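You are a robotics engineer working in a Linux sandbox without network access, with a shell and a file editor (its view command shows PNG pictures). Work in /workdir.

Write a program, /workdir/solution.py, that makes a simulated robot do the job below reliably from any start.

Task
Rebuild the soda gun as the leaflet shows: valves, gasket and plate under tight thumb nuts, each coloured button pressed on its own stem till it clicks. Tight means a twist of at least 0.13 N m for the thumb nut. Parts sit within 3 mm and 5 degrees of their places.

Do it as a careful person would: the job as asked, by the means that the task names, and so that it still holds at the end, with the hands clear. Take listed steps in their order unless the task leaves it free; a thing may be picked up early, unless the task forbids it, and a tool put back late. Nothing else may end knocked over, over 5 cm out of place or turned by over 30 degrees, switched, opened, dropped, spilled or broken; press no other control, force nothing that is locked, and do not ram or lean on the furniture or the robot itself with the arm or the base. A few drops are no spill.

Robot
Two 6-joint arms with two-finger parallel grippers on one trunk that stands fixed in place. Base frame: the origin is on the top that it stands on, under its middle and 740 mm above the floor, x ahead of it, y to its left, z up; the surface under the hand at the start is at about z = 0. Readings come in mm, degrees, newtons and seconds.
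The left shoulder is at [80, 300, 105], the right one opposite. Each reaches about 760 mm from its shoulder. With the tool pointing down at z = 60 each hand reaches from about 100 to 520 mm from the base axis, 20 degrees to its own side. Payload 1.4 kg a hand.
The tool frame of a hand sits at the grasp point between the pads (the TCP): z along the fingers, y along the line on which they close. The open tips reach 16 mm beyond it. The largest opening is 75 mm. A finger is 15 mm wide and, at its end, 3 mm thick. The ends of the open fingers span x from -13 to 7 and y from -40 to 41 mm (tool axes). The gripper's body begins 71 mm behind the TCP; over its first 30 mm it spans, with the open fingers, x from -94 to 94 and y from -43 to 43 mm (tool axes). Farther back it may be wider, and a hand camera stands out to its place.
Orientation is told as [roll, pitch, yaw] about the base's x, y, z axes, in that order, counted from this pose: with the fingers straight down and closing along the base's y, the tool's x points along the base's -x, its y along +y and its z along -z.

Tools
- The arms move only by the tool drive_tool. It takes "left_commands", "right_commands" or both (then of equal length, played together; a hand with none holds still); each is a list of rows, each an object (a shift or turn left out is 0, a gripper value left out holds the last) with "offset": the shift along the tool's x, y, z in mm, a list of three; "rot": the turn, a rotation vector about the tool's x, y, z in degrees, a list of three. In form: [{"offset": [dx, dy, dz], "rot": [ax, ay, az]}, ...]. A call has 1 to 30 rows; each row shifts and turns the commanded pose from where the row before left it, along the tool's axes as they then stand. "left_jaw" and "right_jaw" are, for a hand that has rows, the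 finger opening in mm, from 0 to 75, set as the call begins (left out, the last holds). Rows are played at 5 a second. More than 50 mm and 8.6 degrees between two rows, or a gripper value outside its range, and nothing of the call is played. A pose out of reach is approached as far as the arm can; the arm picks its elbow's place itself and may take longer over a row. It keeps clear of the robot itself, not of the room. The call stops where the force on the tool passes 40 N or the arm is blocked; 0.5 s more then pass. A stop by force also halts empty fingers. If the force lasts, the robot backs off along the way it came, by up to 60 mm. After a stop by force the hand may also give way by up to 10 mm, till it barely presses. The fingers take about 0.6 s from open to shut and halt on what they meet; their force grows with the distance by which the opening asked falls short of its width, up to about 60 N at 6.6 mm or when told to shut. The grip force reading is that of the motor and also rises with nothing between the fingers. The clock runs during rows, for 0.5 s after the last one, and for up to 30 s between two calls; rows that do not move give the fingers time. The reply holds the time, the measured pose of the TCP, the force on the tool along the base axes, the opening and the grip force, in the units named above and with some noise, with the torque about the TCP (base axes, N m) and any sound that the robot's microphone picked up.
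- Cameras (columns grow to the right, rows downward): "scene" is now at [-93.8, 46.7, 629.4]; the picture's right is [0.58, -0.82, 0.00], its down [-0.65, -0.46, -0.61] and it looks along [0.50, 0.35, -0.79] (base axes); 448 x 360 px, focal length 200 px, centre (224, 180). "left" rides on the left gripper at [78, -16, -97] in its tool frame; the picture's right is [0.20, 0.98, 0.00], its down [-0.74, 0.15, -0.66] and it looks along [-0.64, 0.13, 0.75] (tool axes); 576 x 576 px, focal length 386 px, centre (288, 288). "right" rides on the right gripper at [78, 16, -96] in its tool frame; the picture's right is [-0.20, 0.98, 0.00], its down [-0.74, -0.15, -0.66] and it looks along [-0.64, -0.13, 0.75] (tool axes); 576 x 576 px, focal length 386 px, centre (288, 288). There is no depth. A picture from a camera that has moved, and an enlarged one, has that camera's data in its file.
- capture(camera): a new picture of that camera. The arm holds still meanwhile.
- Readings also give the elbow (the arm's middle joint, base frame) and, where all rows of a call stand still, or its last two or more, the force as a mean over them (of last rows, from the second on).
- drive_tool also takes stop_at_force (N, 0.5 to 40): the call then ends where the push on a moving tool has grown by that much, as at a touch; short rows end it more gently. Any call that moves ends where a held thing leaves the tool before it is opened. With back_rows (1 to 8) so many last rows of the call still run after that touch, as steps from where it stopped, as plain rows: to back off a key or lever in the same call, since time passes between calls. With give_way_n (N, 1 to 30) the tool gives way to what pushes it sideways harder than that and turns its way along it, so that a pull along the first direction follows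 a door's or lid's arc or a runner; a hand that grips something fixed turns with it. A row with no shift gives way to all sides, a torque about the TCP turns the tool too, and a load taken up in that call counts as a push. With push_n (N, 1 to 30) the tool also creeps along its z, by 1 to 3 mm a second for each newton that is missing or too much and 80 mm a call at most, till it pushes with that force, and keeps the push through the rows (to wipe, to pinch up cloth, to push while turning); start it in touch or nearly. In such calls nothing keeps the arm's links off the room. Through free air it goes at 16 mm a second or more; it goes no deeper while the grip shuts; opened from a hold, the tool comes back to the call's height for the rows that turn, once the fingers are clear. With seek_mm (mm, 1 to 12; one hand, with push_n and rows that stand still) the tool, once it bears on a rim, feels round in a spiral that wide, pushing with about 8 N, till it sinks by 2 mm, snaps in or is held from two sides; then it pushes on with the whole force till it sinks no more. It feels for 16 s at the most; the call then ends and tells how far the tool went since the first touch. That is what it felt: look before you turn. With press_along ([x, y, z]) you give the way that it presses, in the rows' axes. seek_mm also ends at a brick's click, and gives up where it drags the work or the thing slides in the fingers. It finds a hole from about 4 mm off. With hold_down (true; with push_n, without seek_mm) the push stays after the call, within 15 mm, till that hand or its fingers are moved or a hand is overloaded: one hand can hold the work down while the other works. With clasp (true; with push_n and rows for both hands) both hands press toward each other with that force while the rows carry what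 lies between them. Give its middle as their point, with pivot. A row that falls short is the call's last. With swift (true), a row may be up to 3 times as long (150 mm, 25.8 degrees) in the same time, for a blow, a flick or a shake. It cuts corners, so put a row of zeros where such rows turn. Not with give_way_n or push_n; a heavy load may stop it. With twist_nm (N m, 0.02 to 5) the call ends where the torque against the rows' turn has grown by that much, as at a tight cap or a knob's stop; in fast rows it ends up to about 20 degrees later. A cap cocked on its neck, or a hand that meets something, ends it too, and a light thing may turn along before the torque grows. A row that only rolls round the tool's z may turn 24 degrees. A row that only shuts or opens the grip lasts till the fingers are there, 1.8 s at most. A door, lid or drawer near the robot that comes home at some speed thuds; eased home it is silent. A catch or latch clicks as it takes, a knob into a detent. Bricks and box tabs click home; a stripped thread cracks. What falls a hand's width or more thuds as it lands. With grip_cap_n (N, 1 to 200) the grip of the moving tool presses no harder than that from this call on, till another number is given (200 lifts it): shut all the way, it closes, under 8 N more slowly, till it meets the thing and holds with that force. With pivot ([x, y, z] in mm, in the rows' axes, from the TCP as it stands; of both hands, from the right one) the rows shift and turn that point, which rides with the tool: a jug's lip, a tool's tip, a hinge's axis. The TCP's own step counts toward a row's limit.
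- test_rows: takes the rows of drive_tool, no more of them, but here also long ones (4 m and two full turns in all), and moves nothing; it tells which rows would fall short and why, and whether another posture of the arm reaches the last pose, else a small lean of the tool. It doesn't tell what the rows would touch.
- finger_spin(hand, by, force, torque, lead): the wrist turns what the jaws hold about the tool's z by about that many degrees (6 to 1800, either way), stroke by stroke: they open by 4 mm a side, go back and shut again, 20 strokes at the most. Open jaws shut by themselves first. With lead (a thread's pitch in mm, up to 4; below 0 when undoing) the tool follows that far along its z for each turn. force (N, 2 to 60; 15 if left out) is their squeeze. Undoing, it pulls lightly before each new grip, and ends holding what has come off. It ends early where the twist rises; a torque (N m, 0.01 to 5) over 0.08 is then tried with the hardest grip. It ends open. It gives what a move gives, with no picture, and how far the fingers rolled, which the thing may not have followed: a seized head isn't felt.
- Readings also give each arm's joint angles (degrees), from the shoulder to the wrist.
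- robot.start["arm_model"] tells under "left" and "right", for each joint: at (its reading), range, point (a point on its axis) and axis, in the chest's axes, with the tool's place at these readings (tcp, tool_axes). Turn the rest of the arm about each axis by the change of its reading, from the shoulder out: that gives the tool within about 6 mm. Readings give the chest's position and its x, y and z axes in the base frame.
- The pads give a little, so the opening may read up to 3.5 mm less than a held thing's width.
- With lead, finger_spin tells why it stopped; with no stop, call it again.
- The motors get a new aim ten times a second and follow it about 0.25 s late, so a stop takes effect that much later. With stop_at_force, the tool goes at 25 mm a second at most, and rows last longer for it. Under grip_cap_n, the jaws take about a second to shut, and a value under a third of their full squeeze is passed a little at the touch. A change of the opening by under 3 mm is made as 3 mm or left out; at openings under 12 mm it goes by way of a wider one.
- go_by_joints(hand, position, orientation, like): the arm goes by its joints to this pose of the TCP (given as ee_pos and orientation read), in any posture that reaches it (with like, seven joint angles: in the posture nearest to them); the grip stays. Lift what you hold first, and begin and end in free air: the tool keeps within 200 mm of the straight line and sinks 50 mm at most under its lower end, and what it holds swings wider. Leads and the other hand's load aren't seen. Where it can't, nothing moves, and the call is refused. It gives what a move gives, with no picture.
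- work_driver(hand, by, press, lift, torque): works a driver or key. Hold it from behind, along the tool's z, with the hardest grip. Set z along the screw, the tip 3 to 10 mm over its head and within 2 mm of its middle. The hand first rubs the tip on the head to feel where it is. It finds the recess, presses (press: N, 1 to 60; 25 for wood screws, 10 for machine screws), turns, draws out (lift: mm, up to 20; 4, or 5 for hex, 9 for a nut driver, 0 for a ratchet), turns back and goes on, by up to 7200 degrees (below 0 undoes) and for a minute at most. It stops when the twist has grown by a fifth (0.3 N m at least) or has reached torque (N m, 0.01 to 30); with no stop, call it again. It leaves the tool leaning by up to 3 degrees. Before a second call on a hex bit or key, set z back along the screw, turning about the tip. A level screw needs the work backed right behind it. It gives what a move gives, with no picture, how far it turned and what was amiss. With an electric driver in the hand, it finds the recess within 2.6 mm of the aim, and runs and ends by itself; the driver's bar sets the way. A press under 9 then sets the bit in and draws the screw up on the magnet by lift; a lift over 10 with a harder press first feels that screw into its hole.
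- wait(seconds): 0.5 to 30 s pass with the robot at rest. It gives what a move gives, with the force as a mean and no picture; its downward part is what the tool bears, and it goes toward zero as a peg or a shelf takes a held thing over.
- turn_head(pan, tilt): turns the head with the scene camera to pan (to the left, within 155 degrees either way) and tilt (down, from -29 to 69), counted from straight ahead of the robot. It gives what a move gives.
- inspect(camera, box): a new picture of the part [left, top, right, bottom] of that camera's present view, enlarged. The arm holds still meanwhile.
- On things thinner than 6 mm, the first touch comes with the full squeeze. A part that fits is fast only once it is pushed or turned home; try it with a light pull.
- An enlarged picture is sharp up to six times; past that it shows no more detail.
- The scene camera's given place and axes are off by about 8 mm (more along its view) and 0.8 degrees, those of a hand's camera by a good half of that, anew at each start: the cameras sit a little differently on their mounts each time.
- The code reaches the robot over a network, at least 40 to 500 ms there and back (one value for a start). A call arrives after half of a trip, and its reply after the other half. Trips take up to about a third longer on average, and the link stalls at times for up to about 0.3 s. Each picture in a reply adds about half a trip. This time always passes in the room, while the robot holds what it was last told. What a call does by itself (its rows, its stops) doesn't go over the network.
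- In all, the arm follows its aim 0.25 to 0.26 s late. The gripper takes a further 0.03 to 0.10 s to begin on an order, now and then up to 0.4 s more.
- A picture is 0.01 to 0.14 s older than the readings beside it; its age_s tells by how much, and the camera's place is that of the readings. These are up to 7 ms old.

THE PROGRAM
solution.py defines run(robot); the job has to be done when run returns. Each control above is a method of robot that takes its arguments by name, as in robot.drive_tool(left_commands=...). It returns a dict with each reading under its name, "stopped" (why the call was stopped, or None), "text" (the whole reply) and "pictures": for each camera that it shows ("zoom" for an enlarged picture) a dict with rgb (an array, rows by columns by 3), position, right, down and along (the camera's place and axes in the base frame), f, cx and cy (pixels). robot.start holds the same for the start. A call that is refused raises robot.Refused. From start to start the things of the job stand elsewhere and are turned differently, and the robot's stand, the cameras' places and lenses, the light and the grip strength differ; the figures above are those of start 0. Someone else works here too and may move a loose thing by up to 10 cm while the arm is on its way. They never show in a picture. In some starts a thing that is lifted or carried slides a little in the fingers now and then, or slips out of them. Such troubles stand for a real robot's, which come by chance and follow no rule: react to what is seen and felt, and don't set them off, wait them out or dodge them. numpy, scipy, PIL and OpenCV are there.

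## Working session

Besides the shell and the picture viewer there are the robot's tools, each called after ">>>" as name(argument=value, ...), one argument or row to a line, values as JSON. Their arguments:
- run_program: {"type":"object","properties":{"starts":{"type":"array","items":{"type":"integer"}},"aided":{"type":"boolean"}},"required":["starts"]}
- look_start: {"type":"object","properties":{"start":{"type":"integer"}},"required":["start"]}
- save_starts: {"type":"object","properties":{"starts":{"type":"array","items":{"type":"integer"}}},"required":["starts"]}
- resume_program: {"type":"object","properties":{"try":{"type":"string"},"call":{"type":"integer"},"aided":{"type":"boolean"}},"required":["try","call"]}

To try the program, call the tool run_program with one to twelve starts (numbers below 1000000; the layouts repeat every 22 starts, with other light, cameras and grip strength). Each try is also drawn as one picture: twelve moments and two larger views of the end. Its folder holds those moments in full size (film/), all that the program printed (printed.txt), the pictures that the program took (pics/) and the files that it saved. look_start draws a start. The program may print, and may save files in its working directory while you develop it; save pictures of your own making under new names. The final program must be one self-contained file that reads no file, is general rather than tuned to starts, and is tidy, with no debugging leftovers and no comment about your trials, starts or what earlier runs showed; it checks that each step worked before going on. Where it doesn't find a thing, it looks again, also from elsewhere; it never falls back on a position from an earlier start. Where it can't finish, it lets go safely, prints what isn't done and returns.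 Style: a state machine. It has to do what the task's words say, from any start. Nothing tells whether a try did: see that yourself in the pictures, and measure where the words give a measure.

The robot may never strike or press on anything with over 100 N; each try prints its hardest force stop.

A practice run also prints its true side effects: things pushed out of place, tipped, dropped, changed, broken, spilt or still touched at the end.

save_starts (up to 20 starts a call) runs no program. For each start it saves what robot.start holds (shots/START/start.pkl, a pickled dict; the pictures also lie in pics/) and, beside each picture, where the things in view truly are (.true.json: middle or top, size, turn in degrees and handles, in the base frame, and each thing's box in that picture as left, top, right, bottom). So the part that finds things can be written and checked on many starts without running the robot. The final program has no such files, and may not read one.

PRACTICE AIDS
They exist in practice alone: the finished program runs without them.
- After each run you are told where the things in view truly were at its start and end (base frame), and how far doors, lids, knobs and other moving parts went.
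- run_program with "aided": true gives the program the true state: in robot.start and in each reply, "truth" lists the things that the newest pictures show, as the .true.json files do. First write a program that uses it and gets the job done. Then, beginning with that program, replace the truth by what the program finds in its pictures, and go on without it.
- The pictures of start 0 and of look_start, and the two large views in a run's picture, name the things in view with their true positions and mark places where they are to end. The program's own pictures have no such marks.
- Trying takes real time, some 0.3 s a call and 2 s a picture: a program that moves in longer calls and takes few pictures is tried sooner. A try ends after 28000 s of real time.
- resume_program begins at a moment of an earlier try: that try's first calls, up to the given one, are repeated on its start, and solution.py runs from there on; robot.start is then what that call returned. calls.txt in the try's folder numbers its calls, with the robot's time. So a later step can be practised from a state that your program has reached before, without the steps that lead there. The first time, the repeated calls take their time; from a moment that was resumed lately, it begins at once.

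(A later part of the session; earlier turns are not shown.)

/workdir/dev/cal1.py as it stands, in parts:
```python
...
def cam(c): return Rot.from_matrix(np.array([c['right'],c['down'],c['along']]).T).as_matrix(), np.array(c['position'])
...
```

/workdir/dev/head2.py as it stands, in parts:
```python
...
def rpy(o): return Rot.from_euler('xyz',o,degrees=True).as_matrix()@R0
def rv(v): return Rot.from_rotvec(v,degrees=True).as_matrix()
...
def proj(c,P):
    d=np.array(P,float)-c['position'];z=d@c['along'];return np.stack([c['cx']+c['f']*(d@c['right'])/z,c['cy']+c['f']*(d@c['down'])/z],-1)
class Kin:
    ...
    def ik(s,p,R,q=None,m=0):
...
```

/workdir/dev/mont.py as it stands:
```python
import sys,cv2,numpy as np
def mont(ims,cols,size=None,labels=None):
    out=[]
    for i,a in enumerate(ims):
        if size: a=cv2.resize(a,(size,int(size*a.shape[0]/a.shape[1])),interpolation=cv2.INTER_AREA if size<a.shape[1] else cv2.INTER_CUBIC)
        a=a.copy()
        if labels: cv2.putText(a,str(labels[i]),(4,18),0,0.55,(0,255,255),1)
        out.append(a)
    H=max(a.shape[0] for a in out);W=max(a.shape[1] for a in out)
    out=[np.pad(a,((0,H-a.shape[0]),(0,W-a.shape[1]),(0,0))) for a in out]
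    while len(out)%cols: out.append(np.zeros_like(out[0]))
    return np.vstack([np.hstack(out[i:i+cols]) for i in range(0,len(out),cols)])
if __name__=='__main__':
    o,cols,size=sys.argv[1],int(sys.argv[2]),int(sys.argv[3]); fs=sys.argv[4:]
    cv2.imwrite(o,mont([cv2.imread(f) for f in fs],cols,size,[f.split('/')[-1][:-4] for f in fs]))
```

View /workdir/out/a.png

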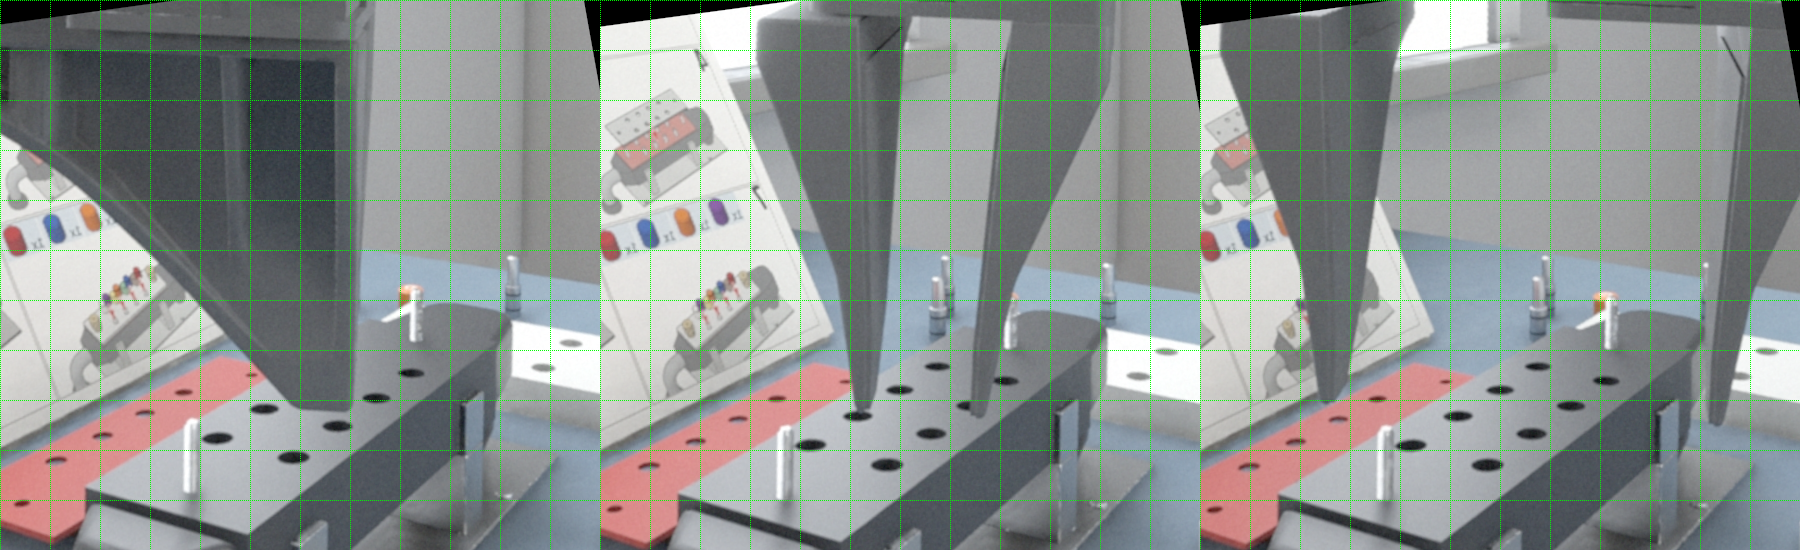

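```bash
cd /workdir && ls -la . dev out runs | head -120 && cat dev/head2.py
```

```text
.:
total 40
drwxr-xr-x  8 agent agent 4096 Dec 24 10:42 .
drwxr-xr-x 22 root  root  4096 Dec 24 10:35 ..
drwxr-xr-x  2 agent agent 4096 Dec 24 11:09 dev
drwxr-xr-x  2 agent agent 4096 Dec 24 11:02 out
drwxr-xr-x  2 agent agent 4096 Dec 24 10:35 pics
drwxr-xr-x 11 agent agent 4096 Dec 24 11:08 runs
drwxr-xr-x 22 agent agent 4096 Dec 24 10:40 shots
-rw-r--r--  1 agent agent 5903 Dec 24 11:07 solution.py
drwxr-xr-x  3 agent agent 4096 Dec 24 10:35 start0

dev:
total 76
drwxr-xr-x 2 agent agent 4096 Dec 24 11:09 .
drwxr-xr-x 8 agent agent 4096 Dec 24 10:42 ..
-rw-r--r-- 1 agent agent 2517 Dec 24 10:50 ba1.py
-rw-r--r-- 1 agent agent 2894 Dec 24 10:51 ba2.py
-rw-r--r-- 1 agent agent 5132 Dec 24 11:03 cal1.py
-rw-r--r-- 1 agent agent 1383 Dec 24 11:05 cal2.py
-rw-r--r-- 1 agent agent 1208 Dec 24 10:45 e1.py
-rw-r--r-- 1 agent agent 1382 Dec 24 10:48 e2.py
-rw-r--r-- 1 agent agent 1992 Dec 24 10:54 e3.py
-rw-r--r-- 1 agent agent 1236 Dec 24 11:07 e4.py
-rw-r--r-- 1 agent agent 1918 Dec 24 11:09 fing.py
-rw-r--r-- 1 agent agent 2111 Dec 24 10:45 head.py
-rw-r--r-- 1 agent agent 4667 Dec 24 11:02 head2.py
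-rw-r--r-- 1 agent agent 2139 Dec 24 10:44 kin.py
-rw-r--r-- 1 agent agent  854 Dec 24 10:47 mont.py
-rw-r--r-- 1 agent agent  732 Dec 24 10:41 sheet.py
-rw-r--r-- 1 agent agent  641 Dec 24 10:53 t1.py

out:
total 38380
drwxr-xr-x 2 agent agent     4096 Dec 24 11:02 .
drwxr-xr-x 8 agent agent     4096 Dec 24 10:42 ..
-rw-r--r-- 1 agent agent     2422 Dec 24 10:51 T.pkl
-rw-r--r-- 1 agent agent 12998156 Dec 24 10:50 V.pkl
-rw-r--r-- 1 agent agent  1402177 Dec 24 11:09 a.png
-rw-r--r-- 1 agent agent  2219265 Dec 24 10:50 b.png
-rw-r--r-- 1 agent agent  2899963 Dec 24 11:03 cal_0.pkl
-rw-r--r-- 1 agent agent  2808717 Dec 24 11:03 cal_2.pkl
-rw-r--r-- 1 agent agent  2896578 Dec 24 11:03 cal_4.pkl
-rw-r--r-- 1 agent agent  2828675 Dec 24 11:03 cal_8.pkl
-rw-r--r-- 1 agent agent  2430110 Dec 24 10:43 leaf.png
-rw-r--r-- 1 agent agent  3803954 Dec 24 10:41 lefts.png
-rw-r--r-- 1 agent agent  4981291 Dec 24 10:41 scenes.png

runs:
total 44
drwxr-xr-x 11 agent agent 4096 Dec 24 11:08 .
drwxr-xr-x  8 agent agent 4096 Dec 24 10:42 ..
drwxr-xr-x  3 agent agent 4096 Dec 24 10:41 002_start1
drwxr-xr-x  4 agent agent 4096 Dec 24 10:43 003_start0
drwxr-xr-x  4 agent agent 4096 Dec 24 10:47 004_start0
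drwxr-xr-x  4 agent agent 4096 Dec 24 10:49 005_start0
drwxr-xr-x  4 agent agent 4096 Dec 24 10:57 006_start0
drwxr-xr-x  4 agent agent 4096 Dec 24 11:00 007_start2
drwxr-xr-x  4 agent agent 4096 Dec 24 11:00 007_start4
drwxr-xr-x  4 agent agent 4096 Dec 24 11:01 007_start8
drwxr-xr-x  4 agent agent 4096 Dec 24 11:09 008_start0
import numpy as np, pickle, json, cv2, time
from scipy.spatial.transform import Rotation as Rot
np.set_printoptions(precision=2,suppress=True,linewidth=200)
R0=np.diag([-1.,1,-1])
def rpy(o): return Rot.from_euler('xyz',o,degrees=True).as_matrix()@R0
def rv(v): return Rot.from_rotvec(v,degrees=True).as_matrix()
def ori(pitch,yaw,roll=0): return rpy([roll,pitch,yaw])
def proj(c,P):
    d=np.array(P,float)-c['position'];z=d@c['along'];return np.stack([c['cx']+c['f']*(d@c['right'])/z,c['cy']+c['f']*(d@c['down'])/z],-1)
class Kin:
    def __init__(s,start,hand='left'):
        m=start['arm_model'][hand]; I=[0,1,3,4,5,6]
        c=np.array(start['chest position'])
        s.q0=np.array(m['at'])[I]; s.rng=np.array(m['range'])[I]
        s.pt=np.array(m['point'])[I]+c; s.ax=np.array(m['axis'])[I]; s.ax/=np.linalg.norm(s.ax,axis=1)[:,None]
        s.p0=np.array(m['tcp'])+c; s.R0=Rot.from_matrix(np.array(m['tool_axes']).T).as_matrix()
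    def fk(s,q,jac=False):
        R=np.eye(3);t=np.zeros(3);A=[];P=[]
        for i in range(6):
            A.append(R@s.ax[i]);P.append(R@s.pt[i]+t)
            Ri=cv2.Rodrigues(s.ax[i]*np.radians(q[i]-s.q0[i]))[0]; t=t+R@(s.pt[i]-Ri@s.pt[i]); R=R@Ri
        p=R@s.p0+t
        if jac:
            A=np.array(A);P=np.array(P)
            return p,R@s.R0,np.vstack([np.cross(A,p-P).T*np.pi/180,A.T]),P
        return p,R@s.R0
    def ik(s,p,R,q=None,m=0):
        if q is None:
            az=np.degrees(np.arctan2(p[1]-s.pt[0][1],p[0]-s.pt[0][0])); yaw=np.degrees(np.arctan2(-R[0,1],R[1,1])); q=np.array([az*s.ax[0][2],26,90,60,90,((yaw-az+180)%360-180)*-s.ax[0][2]])
        q=np.array(q,float)
        for i in range(40):
            pp,RR,J,_=s.fk(q,True)
            e=np.r_[p-pp,np.degrees(cv2.Rodrigues(R@RR.T)[0][:,0])]
            if np.abs(e).max()<1e-3: break
            dq=np.linalg.solve(J.T@J+1e-3*np.eye(6),J.T@e); q+=dq*min(1,15/np.abs(dq).max())
        return q,np.abs(e).max()<0.01 and np.all(q>=s.rng[:,0]+m) and np.all(q<=s.rng[:,1]-m)
class H:
    def __init__(s,robot,hand='left'):
        s.robot=robot; s.hand=hand; s.r=robot.start; s.sync(); s.log=[]; s.pics=[]; s.k=Kin(robot.start,hand); s.quiet=False
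    def sync(s): s.p=np.array(s.r[s.hand+'_ee_pos']); s.R=rpy(s.r[s.hand+'_orientation'])
    def note(s,tag,r):
        s.r=r;H=s.hand
        s.log.append((tag,s.p.copy(),s.R.copy(),{k:v for k,v in r.items() if k!='pictures'}))
        extra=[l for l in r['text'].split('\n') if not l.startswith(('left_','right_','time','chest','head',H+' joints allow','stops so far'))]
        if not s.quiet or extra: print(tag,r['time'],'cmd',s.p.round(1),'got',r[H+'_ee_pos'],r[H+'_orientation'],'F',r[H+'_ft_force'],'T',r[H+'_wrist_torque'],'jaw',r[H+'_opening'],r[H+'_gripper_force'],extra)
        if r['stopped'] or 'out of reach' in r['text']: s.sync()
        return r
    def rows(s,way):
        rows=[];p,R=s.p,s.R
        for p1,R1 in way:
            rows.append({'offset':(R.T@(p1-p)).tolist(),'rot':Rot.from_matrix(R.T@R1).as_rotvec(degrees=True).tolist()}); p,R=p1,R1
        return rows
    def play(s,way,tag='go',**k):
        for i in range(0,len(way),30):
            w=way[i:i+30]; r=s.robot.drive_tool(**{s.hand+'_commands':s.rows(w)},**k); s.p,s.R=w[-1]; s.note(tag,r)
            if r['stopped'] or 'out of reach' in r['text']: break
        return r
    def go(s,p,R=None,step=40,still=0,tag='go',**k):
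        p=np.array(p,float);R=s.R if R is None else R
        v=Rot.from_matrix(s.R.T@R).as_rotvec(degrees=True)
        n=int(max(1,np.ceil(np.linalg.norm(p-s.p)/step),np.ceil(np.linalg.norm(v)/8)))
        return s.play([(s.p+(p-s.p)*i/n,s.R@rv(v*i/n)) for i in range(1,n+1)]+[(p,R)]*still,tag,**k)
    def jway(s,p,R):
        q0=s.k.ik(s.p,s.R)[0];q1=s.k.ik(np.array(p,float),R)[0]
        for n in range(1,60):
            way=[s.k.fk(q0+(q1-q0)*i/n) for i in range(1,n+1)]
            if all(np.linalg.norm(r['offset'])<45 and np.linalg.norm(r['rot'])<8.3 for r in s.rows(way)): return way
    def cap(s,cam=None,tag=''):
        cam=cam or s.hand
        r=s.robot.capture(camera=cam); s.pics.append((tag,cam,r,len(s.log)-1)); s.last=r['pictures'][cam]; s.truth=r.get('truth'); return s.last
    def zoom(s,box,cam=None,tag=''):
        cam=cam or s.hand
        r=s.robot.inspect(camera=cam,box=[int(b) for b in box]); s.pics.append((tag,cam+'z',r,len(s.log)-1)); s.truth=r.get('truth'); return r['pictures']['zoom']
    def save(s):
        pickle.dump({'log':s.log,'pics':s.pics,'start':s.robot.start},open('data.pkl','wb'))
PM=np.array([78.2,-16.23,-96.43]); RM=Rot.from_matrix([[0.2033,-0.7387,-0.6427],[0.9791,0.1535,0.1333],[0.0002,-0.6564,0.7545]]).as_matrix()
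```

```bash
cd /workdir && cat dev/cal1.py && cat dev/cal2.py && cat dev/fing.py
```

```text
import sys,warnings;warnings.simplefilter('ignore')
from head2 import *
from scipy.optimize import least_squares
from scipy import ndimage as ni
from scipy.sparse import lil_matrix
def cam(c): return Rot.from_matrix(np.array([c['right'],c['down'],c['along']]).T).as_matrix(), np.array(c['position'])
def onz(R,p,uv,z,f=385.7):
    uv=np.atleast_2d(uv);d=np.c_[(uv-288)/f,np.ones(len(uv))]@R.T;return p+d*((z-p[2])/d[:,2])[:,None]
def ell(pts):
    e=cv2.fitEllipse(pts.astype(np.float32));a=np.radians(e[2]);M=np.array([[np.cos(a),-np.sin(a)],[np.sin(a),np.cos(a)]]);q=(pts-e[0])@M
    return e,(np.hypot(q[:,0]/e[1][0]*2,q[:,1]/e[1][1]*2)-1)*min(e[1])/2
def holes(c):
    g=c['rgb'][...,0].astype(np.float32); gs=cv2.GaussianBlur(g,(0,0),0.8)
    bg=cv2.morphologyEx(gs,cv2.MORPH_CLOSE,np.ones((45,45),np.uint8)); out=[]
    for th in(0.3,0.55,0.75):
        m=cv2.morphologyEx((gs<th*bg).astype(np.uint8),cv2.MORPH_OPEN,np.ones((2,2),np.uint8))
        for ct in cv2.findContours(m,cv2.RETR_LIST,cv2.CHAIN_APPROX_NONE)[0]:
            if not 14<len(ct)<200: continue
            pts=ct[:,0].astype(float)
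            if pts.min()<2 or pts.max()>573: continue
            e,res=ell(pts)
            if not(res.std()<0.5 and min(e[1])>4 and max(e[1])<2.6*min(e[1])): continue
            a=np.linspace(0,2*np.pi,32,endpoint=False);an=np.radians(e[2]);M=np.array([[np.cos(an),-np.sin(an)],[np.sin(an),np.cos(an)]])
            P=e[0]+np.c_[np.cos(a)*e[1][0]/2,np.sin(a)*e[1][1]/2]@M.T;N=np.c_[np.cos(a)/e[1][0],np.sin(a)/e[1][1]]@M.T;N/=np.linalg.norm(N,axis=1)[:,None]
            t=np.arange(-2.5,3.6,0.25);X=P[:,None]+N[:,None]*t[None,:,None]
            v=ni.map_coordinates(g,[X[...,1],X[...,0]],order=1,mode='nearest');d=ni.gaussian_filter1d(v,2,axis=1,order=1,mode='nearest')
            k=np.clip(d.argmax(1),1,len(t)-2);i=np.arange(32);y0,y1,y2=d[i,k-1],d[i,k],d[i,k+1]
            pts=P+N*(t[k]+0.25*np.clip(0.5*(y0-y2)/(y0-2*y1+y2-1e-9),-1,1))[:,None]+0.5
            e,res=ell(pts)
            if res.std()<0.3 and all(np.hypot(*(np.array(e[0])-o.mean(0)))>4 for o in out): out.append(pts)
    return out
def rot2(a): a=np.radians(a);return np.array([[np.cos(a),-np.sin(a)],[np.sin(a),np.cos(a)]])
G=np.array([[a,b] for a in(-15,15) for b in(-42,-14,14,42)],float); GS=np.r_[G,[[0,-76],[0,76]]]
def run(path):
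    D=pickle.load(open(path+'/data.pkl','rb')); S=D['start']; K=Kin(S)
    T={}
    for _,_,r,_ in D['pics']: T.update({t['name']:t for t in r['truth']})
    objs=[(G,[360,280,0],66.3,5.3),(GS,T['gun gasket']['centre'][:2]+[T['gun gasket']['yaw']+90],14.5,4),(GS,T['button plate']['centre'][:2]+[T['button plate']['yaw']+90],16,4)]
    V=[]
    for _,_,r,li in D['pics']:
        c=r['pictures']['left'];R,p=cam(c);hs=holes(c);obs=[]
        for j,(M,x,z,rad) in enumerate(objs):
            W=x[:2]+M@rot2(x[2]).T; Q=[onz(R,p+[0,0,5],h,z)[:,:2] for h in hs]
            ok=[i for i,q in enumerate(Q) if 0.55*rad<np.linalg.norm(q-q.mean(0),axis=1).mean()<1.3*rad and np.linalg.norm(W-q.mean(0),axis=1).min()<25]
            if len(ok)<5: continue
            C=np.array([Q[i].mean(0) for i in ok]);best=[]
            for a in C:
                for w in W:
                    if np.linalg.norm(a-w)>22: continue
                    d=np.linalg.norm((C+w-a)[:,None]-W,axis=2);m=[(ok[i],d[i].argmin()) for i in range(len(C)) if d[i].min()<5]
                    if len(m)>len(best): best=m
            if len(best)>=7: obs+=[(j,M[k],hs[i]) for i,k in best]
        if len(obs)>=7: V.append((R,p,obs,li))
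    def res(x,only=None):
        out=[]
        for i,(R,p,obs,li) in enumerate(V):
            d=x[10+6*i:16+6*i];R1=rv(d[3:])@R
            for j,m,pts in obs:
                o=x[3*j:3*j+3];Q=onz(R1,p+d[:3],pts,x[9] if j==0 else objs[j][2])[:,:2]
                A=np.c_[2*Q,np.ones(len(Q))];cc=np.linalg.lstsq(A,(Q**2).sum(1),rcond=None)[0][:2]
                out.append((cc-o[:2]-rot2(o[2])@m)/(0.05 if j==0 else 0.2))
        out.append((x[3:9]-x0[3:9])/0.3);return np.concatenate(out)
    x0=np.r_[np.ravel([o[1] for o in objs]),66.3,np.zeros(6*len(V))]
    own=np.r_[np.concatenate([[i]*(2*len(v[2])) for i,v in enumerate(V)]),[-1]*6];x=x0.copy()
    for it in range(14):
        f=res(x);J=np.zeros((len(f),len(x)))
        for k in range(10): e=np.zeros(len(x));e[k]=1e-4;J[:,k]=(res(x+e)-f)/1e-4
        for k in range(6):
            e=np.zeros(len(x));e[10+k::6]=1e-4;d=(res(x+e)-f)/1e-4;m=own>=0;J[np.nonzero(m)[0],10+6*own[m]+k]=d[m]
        w=1/(1+(f/(1.5+200/4**it))**2);w[-6:]=1
        x=x-np.linalg.solve(J.T@(J*w[:,None])+1e-4*np.eye(len(x)),J.T@(w*f))
    class s: pass
    s.x=x;s.fun=res(x)
    print(path,len(V),'views',s.x[:10],x0[3:9],'med',np.median(np.abs(s.fun)))
    out=[]
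    for i,(R,p,obs,li) in enumerate(V):
        d=s.x[10+6*i:16+6*i];Rt=R@RM.T;q=K.ik(p-Rt@PM,Rt)[0];prev=np.delete(D['log'][li-1][3]['left_joint angles'],2)
        out.append(dict(q=q,R=rv(d[3:])@R,p=p+d[:3],objs=[o[0] for o in obs],dir=q-prev,obs=obs))
    pickle.dump((S,out,s.x[:10]),open('out/cal_%s.pkl'%path.split('start')[1],'wb'))
if __name__=='__main__':
    for p in sys.argv[1:]: run(p)
from cal1 import *
QM=np.array([0,20,85,60,90,0.])
for st in (2,0,4,8):
    S,V,_=pickle.load(open(f'out/cal_{st}.pkl','rb'));K=Kin(S)
    V=[v for v in V if len(v['objs'])>=8]
    def lev(q):
        p,R,J,P=K.fk(q,True);A=J[3:].T;h=p-R[:,2]*110
        f=lambda j,X:np.cross(X-P[j],[0,0,-1])@A[j]/100
        return np.array([0,f(1,P[2])*0.45+f(1,P[3])*.25+f(1,h)*.3,f(2,P[3])*.5+f(2,h)*.5,f(3,h),f(4,h),0])
    L=np.array([lev(v['q']) for v in V]);L-=L.mean(0)
    def res(x,mode):
        out=[]
        for v,l in zip(V,L):
            u=np.radians(v['q']-QM)
            dq=x[6:12]+x[12:18]*l*('s' in mode)+x[18:24]*np.tanh(v['dir']/.3)*('p' in mode)+x[24:30]*u*('l' in mode)
            p,R=K.fk(v['q']+dq)
            if 'b' in mode: B=rv([x[33],x[34],0]);p=K.pt[0]+B@(p-K.pt[0])+x[30:33];R=B@R
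            Rc=R@rv(x[3:6])@RM;pc=p+R@(PM+x[:3])
            t=v['R'][:,2]*150
            out.append(np.r_[(pc+Rc[:,2]*150-v['p']-t),Rot.from_matrix(Rc@v['R'].T).as_rotvec(degrees=True)*3])
        return np.r_[np.concatenate(out),x*0.03]
    for mode in('pb','psb','plb'):
        s=least_squares(res,np.zeros(35),args=(mode,),loss='soft_l1',f_scale=0.3);r=s.fun[:-35].reshape(-1,6)/[1,1,1,3,3,3]
        print(st,mode,round(s.cost,2),'res',np.median(np.abs(r),0)*1.48,'mount',s.x[:6],'off',s.x[6:12],'\n      sag',s.x[12:18],'play',s.x[18:24],'lin',s.x[24:30],'base',s.x[30:])
from cal1 import *
from mont import mont
D=pickle.load(open('runs/008_start0/data.pkl','rb'));G_=pickle.load(open('runs/008_start0/right.pkl','rb'))
# side views rectified onto planes of the left tool
ims=[]
for k,(li,plane) in enumerate(((2,'xz'),(4,'yz'),(5,'yz'))):
    c=[p for p in G_['pics'] if p[1]=='rightz'][(0,2,3)[k]][2]['pictures']['zoom'];r=D['log'][li][3];p=np.array(r['left_ee_pos']);R=rpy(r['left_orientation'])
    a,z=np.meshgrid(np.arange(-60,60,0.2),np.arange(-75,35,0.2));P=np.stack([a,0*a,z] if plane=='xz' else [0*a,a,z],-1)@R.T+p
    uv=(proj(c,P)-.5).astype(np.float32);im=cv2.remap(c['rgb'][:,:,::-1],uv[...,0],uv[...,1],1);im=(255*(im/255.)**.6).astype(np.uint8)
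    im[::50,::2]=(0,255,0);im[::2,::50]=(0,255,0);ims.append(im)
cv2.imwrite('out/a.png',mont(ims,3))
# stereo by opening
mp=PM+[1.96,-0.94,-7.73];mR=rv([-0.49,-0.36,0.38])@RM
Z=[(p[2]['pictures']['zoom'],D['log'][p[3]][3]['left_opening']) for p in D['pics'] if p[1]=='leftz'][:8]
def edges(c,ang,side):
    w=np.arange(-.5,.7,0.0002);d=np.c_[-np.sin(ang)+0*w,w,np.cos(ang)+0*w]@mR;u=c['cx']+c['f']*d[:,0]/d[:,2]-.5;v=c['cy']+c['f']*d[:,1]/d[:,2]-.5
    ok=(u>1)&(u<574)&(v>1)&(v<574)
    if ok.sum()<50: return None
    w=w[ok];b=ni.map_coordinates(c['rgb'][...,2].astype(float),[v[ok],u[ok]],order=1)<95
    l,n=ni.label(b)
    if n==0: return None
    i=np.nonzero(l==np.bincount(l[b]).argmax())[0];return (w[i[0]] if i[0]>0 else np.nan),(w[i[-1]] if i[-1]<len(w)-1 else np.nan)
for deg in np.r_[31:35:.25,35:46:1]:
    a=np.radians(deg);s='%.2f'%deg
    for side,idx in((-1,(0,2)),(1,(1,5))):
        E=[edges(Z[i][0],a,side) for i in idx]
        if None in E: s+=' | -';continue
        for k in(0,1):
            dist=side*(Z[idx[0]][1]-Z[idx[1]][1])/2/(E[0][k]-E[1][k]);s+=' | x %.1f y %.1f z %.1f'%(mp[0]-np.sin(a)*dist,mp[1]+E[0][k]*dist-side*Z[idx[0]][1]/2,mp[2]+np.cos(a)*dist)
    print(s)
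print([z[1] for z in Z])
```

```bash
cd /workdir && ls runs/008_start0/pics | head -80; ls runs/005_start0/pics; cat dev/e4.py; cat dev/mont.py; cat start0/pics/000_scene.true.json 2>/dev/null | head -50; ls start0/pics
```

```text
000_left.json
000_left.png
000_right.json
000_right.png
000_scene.json
000_scene.png
008_right.json
008_right.png
010_zoom.json
010_zoom.png
012_right.json
012_right.png
013_zoom.json
013_zoom.png
016_right.json
016_right.png
017_zoom.json
017_zoom.png
019_right.json
019_right.png
020_zoom.json
020_zoom.png
024_left.json
024_left.png
025_zoom.json
025_zoom.png
026_zoom.json
026_zoom.png
029_left.json
029_left.png
030_zoom.json
030_zoom.png
031_zoom.json
031_zoom.png
033_left.json
033_left.png
034_zoom.json
034_zoom.png
035_zoom.json
035_zoom.png
038_left.json
038_left.png
039_zoom.json
039_zoom.png
041_left.json
041_left.png
042_zoom.json
042_zoom.png
049_left.json
049_left.png
050_zoom.json
050_zoom.png
052_left.json
052_left.png
053_zoom.json
053_zoom.png
055_left.json
055_left.png
056_zoom.json
056_zoom.png
058_zoom.json
058_zoom.png
000_left.json
000_left.png
000_right.json
000_right.png
000_scene.json
000_scene.png
002_left.json
002_left.png
003_zoom.json
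003_zoom.png
004_zoom.json
004_zoom.png
005_zoom.json
005_zoom.png
006_zoom.json
006_zoom.png
007_zoom.json
007_zoom.png
008_zoom.json
008_zoom.png
011_left.json
011_left.png
012_zoom.json
012_zoom.png
014_left.json
014_left.png
015_zoom.json
015_zoom.png
020_left.json
020_left.png
021_zoom.json
021_zoom.png
022_zoom.json
022_zoom.png
025_left.json
025_left.png
026_zoom.json
026_zoom.png
031_left.json
031_left.png
032_zoom.json
032_zoom.png
033_zoom.json
033_zoom.png
037_left.json
037_left.png
038_zoom.json
038_zoom.png
041_left.json
041_left.png
044_left.json
044_left.png
046_left.json
046_left.png
050_left.json
050_left.png
051_zoom.json
051_zoom.png
def run(robot):
    h=H(robot); g=H(robot,'right')
    def zoomat(hh,c,P,w,tag=''):
        u,v=proj(c,P); u=np.clip(u,w/2,576-w/2); v=np.clip(v,w/2,576-w/2)
        return hh.zoom([u-w/2,v-w/2,u+w/2,v+w/2],tag=tag)
    h.go([350,300,150],ori(0,0)); h.play(h.jway([260,120,160],ori(0,-25.5)))
    g.go([350,-300,150],ori(0,0)); g.play(g.jway([300,-300,260],ori(-50,0))); g.play(g.jway([205,5,225],ori(-40,64.5)))
    for yaw,jaw in((-25.5,0),(-25.5,20),(64.5,20),(64.5,75)):
        h.go(h.p,ori(0,yaw),left_jaw=jaw,still=4); c=g.cap(); zoomat(g,c,h.p+[0,0,10],200)
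    h.play(h.jway([170,100,110],ori(0,-60)))
    for jaw in(75,50,30,12,0):
        h.go(h.p,left_jaw=jaw,still=5); c=h.cap()
        for sg in((-1,1) if jaw>20 else (0,)): zoomat(h,c,h.p+h.R@[2,sg*(jaw/2+2),10],96)
    h.go(h.p,left_jaw=75,still=3)
    h.play(h.jway([250,300,150],ori(0,0))); h.play(h.jway([330,540,120],ori(0,45)))
    h.go([370,550,70],ori(0,45)); c=h.cap(); zoomat(h,c,[412,589,19],130)
    h.go([390,566,60],ori(-25,45)); c=h.cap(); zoomat(h,c,[412,589,19],130)
    h.go([400,575,65],ori(-45,45)); c=h.cap(); zoomat(h,c,[412,589,19],150); zoomat(h,c,[471,570,7],110)
    pickle.dump({'log':g.log,'pics':g.pics},open('right.pkl','wb'))
    h.save()
import sys,cv2,numpy as np
def mont(ims,cols,size=None,labels=None):
    out=[]
    for i,a in enumerate(ims):
        if size: a=cv2.resize(a,(size,int(size*a.shape[0]/a.shape[1])),interpolation=cv2.INTER_AREA if size<a.shape[1] else cv2.INTER_CUBIC)
        a=a.copy()
        if labels: cv2.putText(a,str(labels[i]),(4,18),0,0.55,(0,255,255),1)
        out.append(a)
    H=max(a.shape[0] for a in out);W=max(a.shape[1] for a in out)
    out=[np.pad(a,((0,H-a.shape[0]),(0,W-a.shape[1]),(0,0))) for a in out]
    while len(out)%cols: out.append(np.zeros_like(out[0]))
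    return np.vstack([np.hstack(out[i:i+cols]) for i in range(0,len(out),cols)])
if __name__=='__main__':
    o,cols,size=sys.argv[1],int(sys.argv[2]),int(sys.argv[3]); fs=sys.argv[4:]
    cv2.imwrite(o,mont([cv2.imread(f) for f in fs],cols,size,[f.split('/')[-1][:-4] for f in fs]))
000_left.json
000_left.png
000_right.json
000_right.png
000_scene.json
000_scene.png
```

View /workdir/start0/pics/000_left.png

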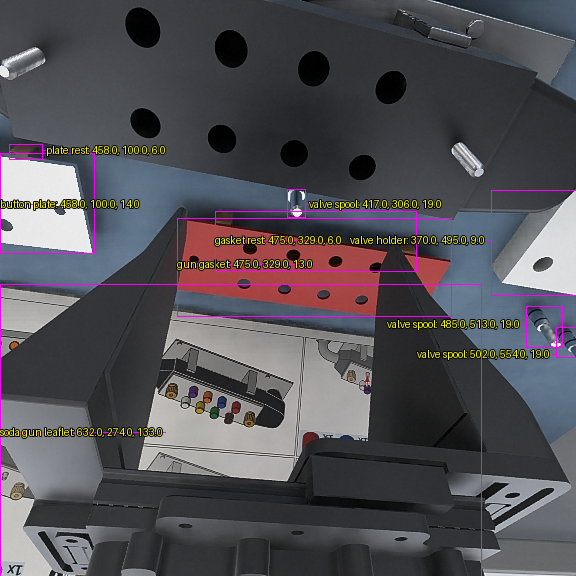

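View /workdir/start0/pics/000_scene.png

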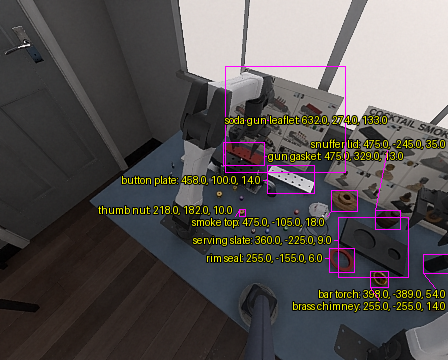

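```bash
cd /workdir && python3 dev/mont.py out/a.png 4 480 runs/008_start0/pics/05[0368]_zoom.png runs/005_start0/pics/0{03,04,12,21,26,32,38,51}_zoom.png
```

```text
(no output)
```

View /workdir/out/a.png

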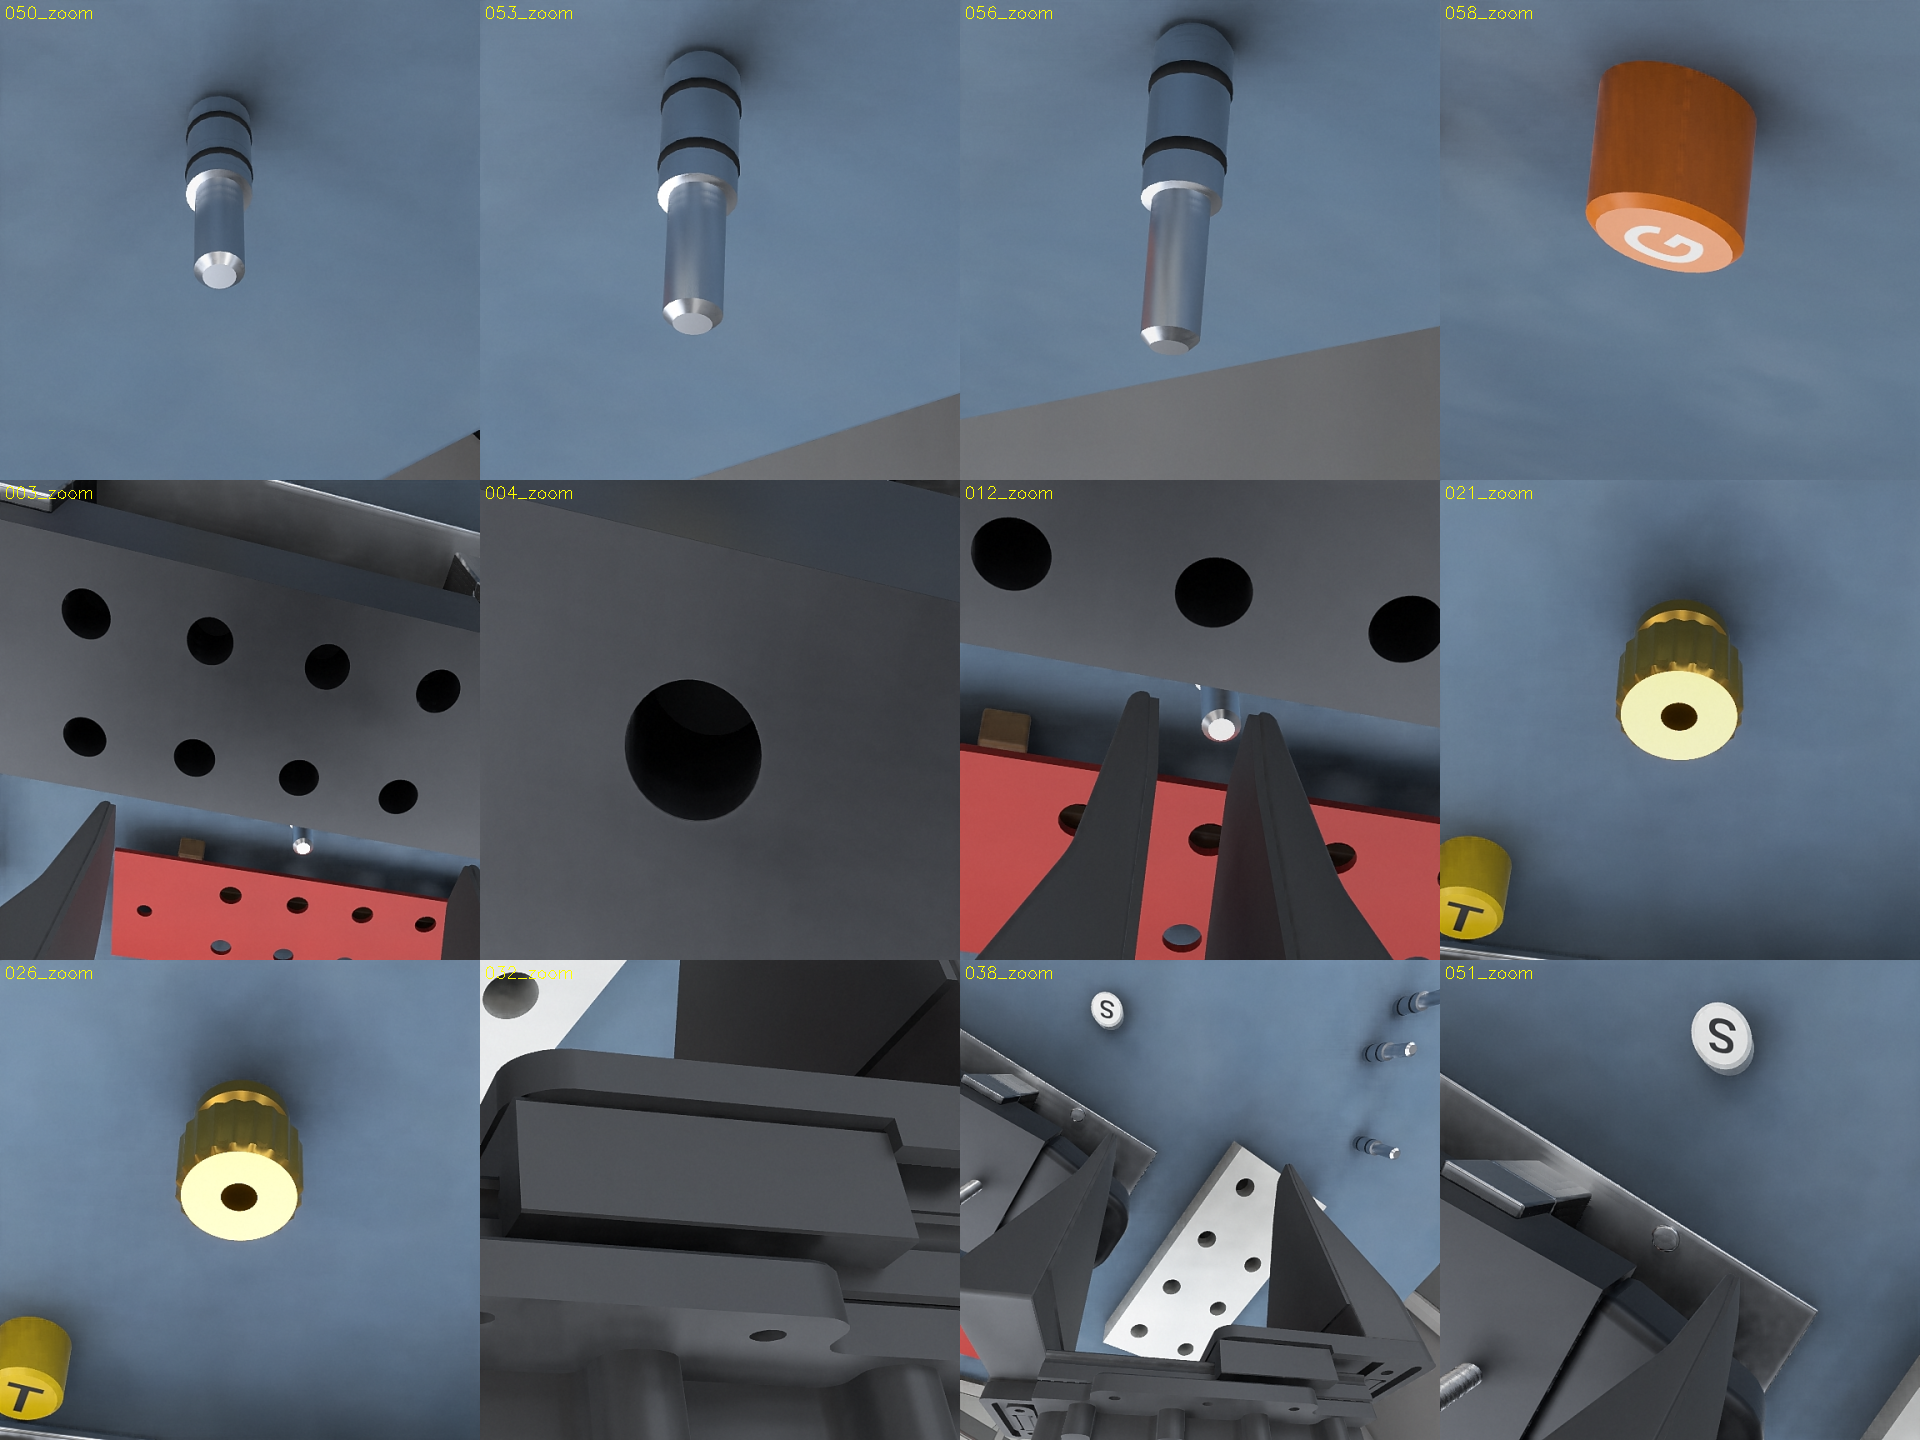

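```bash
cd /workdir && cat > dev/t2.py <<'EOF'
from cal1 import *
from mont import mont
D=pickle.load(open('runs/008_start0/data.pkl','rb'))
Z=[p[2]['pictures']['zoom'] for p in D['pics'] if p[1]=='leftz'][8:]
ims=[]
for c,(u,v) in zip(Z[1:3],((255,387),(250,415))):
    R,p=cam(c); R=R@RM.T@rv([0,2.0,0])@RM if 0 else R
    d=R@[(u-c['cx'])/c['f'],(v-c['cy'])/c['f'],1]; top=p+d*(37-p[2]+5)/d[2]
    h=np.r_[d[:2],0];h/=np.linalg.norm(h);s=np.cross([0,0,1],h)
    a,z=np.meshgrid(np.arange(-10,10,0.05),np.arange(5,-45,-0.05));P=top+a[...,None]*s+z[...,None]*[0,0,1]
    uv=(proj(c,P)-.5).astype(np.float32);im=cv2.remap(c['rgb'][:,:,::-1],uv[...,0],uv[...,1],2)
    im[::20,:8]=(0,255,0);im[::100,::4]=(0,255,0);im[::4,::100]=(0,255,0);im[:8,::20]=(0,255,0);ims.append(im);print(top,np.degrees(np.arcsin(d[2]/np.linalg.norm(d))))
cv2.imwrite('out/a.png',mont(ims,2))
for st in ('006_start0','007_start2','007_start4','007_start8'):
    D=pickle.load(open(f'runs/{st}/data.pkl','rb'));K=Kin(D['start']);E=[];prev=None
    for tag,p,R,r in D['log']:
        qc=K.ik(p,R)[0];q=K.ik(np.array(r['left_ee_pos']),rpy(r['left_orientation']))[0]
        if prev is not None and np.abs(q-qc).max()<3: E.append((q-qc,qc-prev))
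        prev=qc
    E=np.array(E);print(st,len(E))
    for sg in(1,-1):
        print('  ',sg,[ '%.2f+-%.2f'%(np.median(E[E[:,1,j]*sg>1,0,j]),np.std(E[E[:,1,j]*sg>1,0,j])) for j in range(6)])
EOF
OMP_NUM_THREADS=1 python3 dev/t2.py; cat dev/e3.py
```

```text
[402.81 573.88  42.  ] -34.4131475199671
[397.5 567.9  42. ] -22.548774019366906
006_start0 46
   1 ['-0.07+-0.14', '-0.19+-0.27', '-0.28+-0.34', '-0.01+-0.30', '-0.20+-0.18', '-0.08+-0.18']
   -1 ['0.29+-0.19', '0.33+-0.24', '0.16+-0.38', '0.16+-0.21', '0.20+-0.14', '0.30+-0.22']
007_start2 46
   1 ['-0.11+-0.20', '-0.23+-0.31', '-0.34+-0.20', '-0.01+-0.23', '-0.22+-0.14', '-0.19+-0.23']
   -1 ['0.09+-0.19', '0.17+-0.19', '0.18+-0.54', '0.22+-0.15', '0.17+-0.15', '0.23+-0.17']
007_start4 46
   1 ['-0.14+-0.18', '-0.19+-0.33', '-0.36+-0.28', '0.01+-0.30', '-0.17+-0.18', '-0.22+-0.23']
   -1 ['0.21+-0.25', '0.32+-0.15', '0.11+-0.57', '0.11+-0.23', '0.21+-0.14', '0.25+-0.17']
007_start8 46
   1 ['-0.06+-0.26', '-0.17+-0.21', '-0.29+-0.30', '-0.07+-0.23', '-0.14+-0.16', '-0.08+-0.28']
   -1 ['0.11+-0.23', '0.35+-0.27', '0.11+-0.34', '0.26+-0.30', '0.16+-0.20', '0.35+-0.23']
def run(robot):
    h=H(robot); h.quiet=True; t0=time.time()
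    rng=np.random.default_rng(1)
    T={t['name']:t for t in robot.start['truth']}
    groups=[np.array([[360+a,280+b,66] for a in(-15,15) for b in(-42,42)],float)]*3
    for n,z in(('gun gasket',14),('button plate',16),('valve holder',18)):
        if n in T:
            c=np.array(T[n]['centre'],float);c[2]=z
            groups.append(c+np.array([[a,b,0] if n!='valve holder' else [b,a,0] for a in(-15,15) for b in(-42,42)]))
    h.go(h.p+[0,0,25]); h.go([350,300,150] if h.p[1]<400 else h.p,ori(0,0) if h.p[1]<400 else h.R)
    def floor(p,R):
        tips=p+np.array([[0,40,16],[0,-40,16],[94,43,-71],[94,-43,-71],[-43,94,-71],[-43,-94,-71],[43,94,-71],[43,-94,-71]])@R.T
        ok=True
        for t in tips:
            z=100 if (300<t[0]<420 and 80<t[1]<450) or t[1]<20 else 52
            if t[0]>515 and t[1]<600: z=max(z,(t[0]-515)*1.6+30)
            ok&=t[2]>z
        return ok
    n=0
    while n<45:
        g=groups[rng.integers(len(groups))]
        p=np.array([rng.uniform(150,530),rng.uniform(50,600),rng.uniform(65,220)])
        az=np.degrees(np.arctan2(p[1]-300,p[0]-60))
        R=rv([0,0,az])@rpy([rng.uniform(-10,10),rng.uniform(-25,8),0])@rv([0,0,rng.uniform(-105,105)])
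        Rc=R@RM;c=dict(position=p+R@PM,right=Rc[:,0],down=Rc[:,1],along=Rc[:,2],f=385.7,cx=288,cy=288)
        if ((g-c['position'])@c['along']).min()<50 or np.linalg.norm(g.mean(0)-c['position'])>230: continue
        uv=proj(c,g)
        if uv.min()<25 or uv[:,0].max()>550 or uv[:,1].max()>230 or not floor(p,R) or not h.k.ik(p,R,m=3)[1]: continue
        way=h.jway(p,R)
        if len(way)>22 or not all(floor(*w) for w in way): continue
        t=robot.test_rows(left_commands=h.rows(way))
        if n==0: print(t)
        if 'short' in t['text'] and 'none' not in t['text'] and 'no row' not in t['text']: print(t['text']); continue
        h.play(way+[way[-1]]); h.cap(); n+=1
    print('real',time.time()-t0)
    h.save()
```

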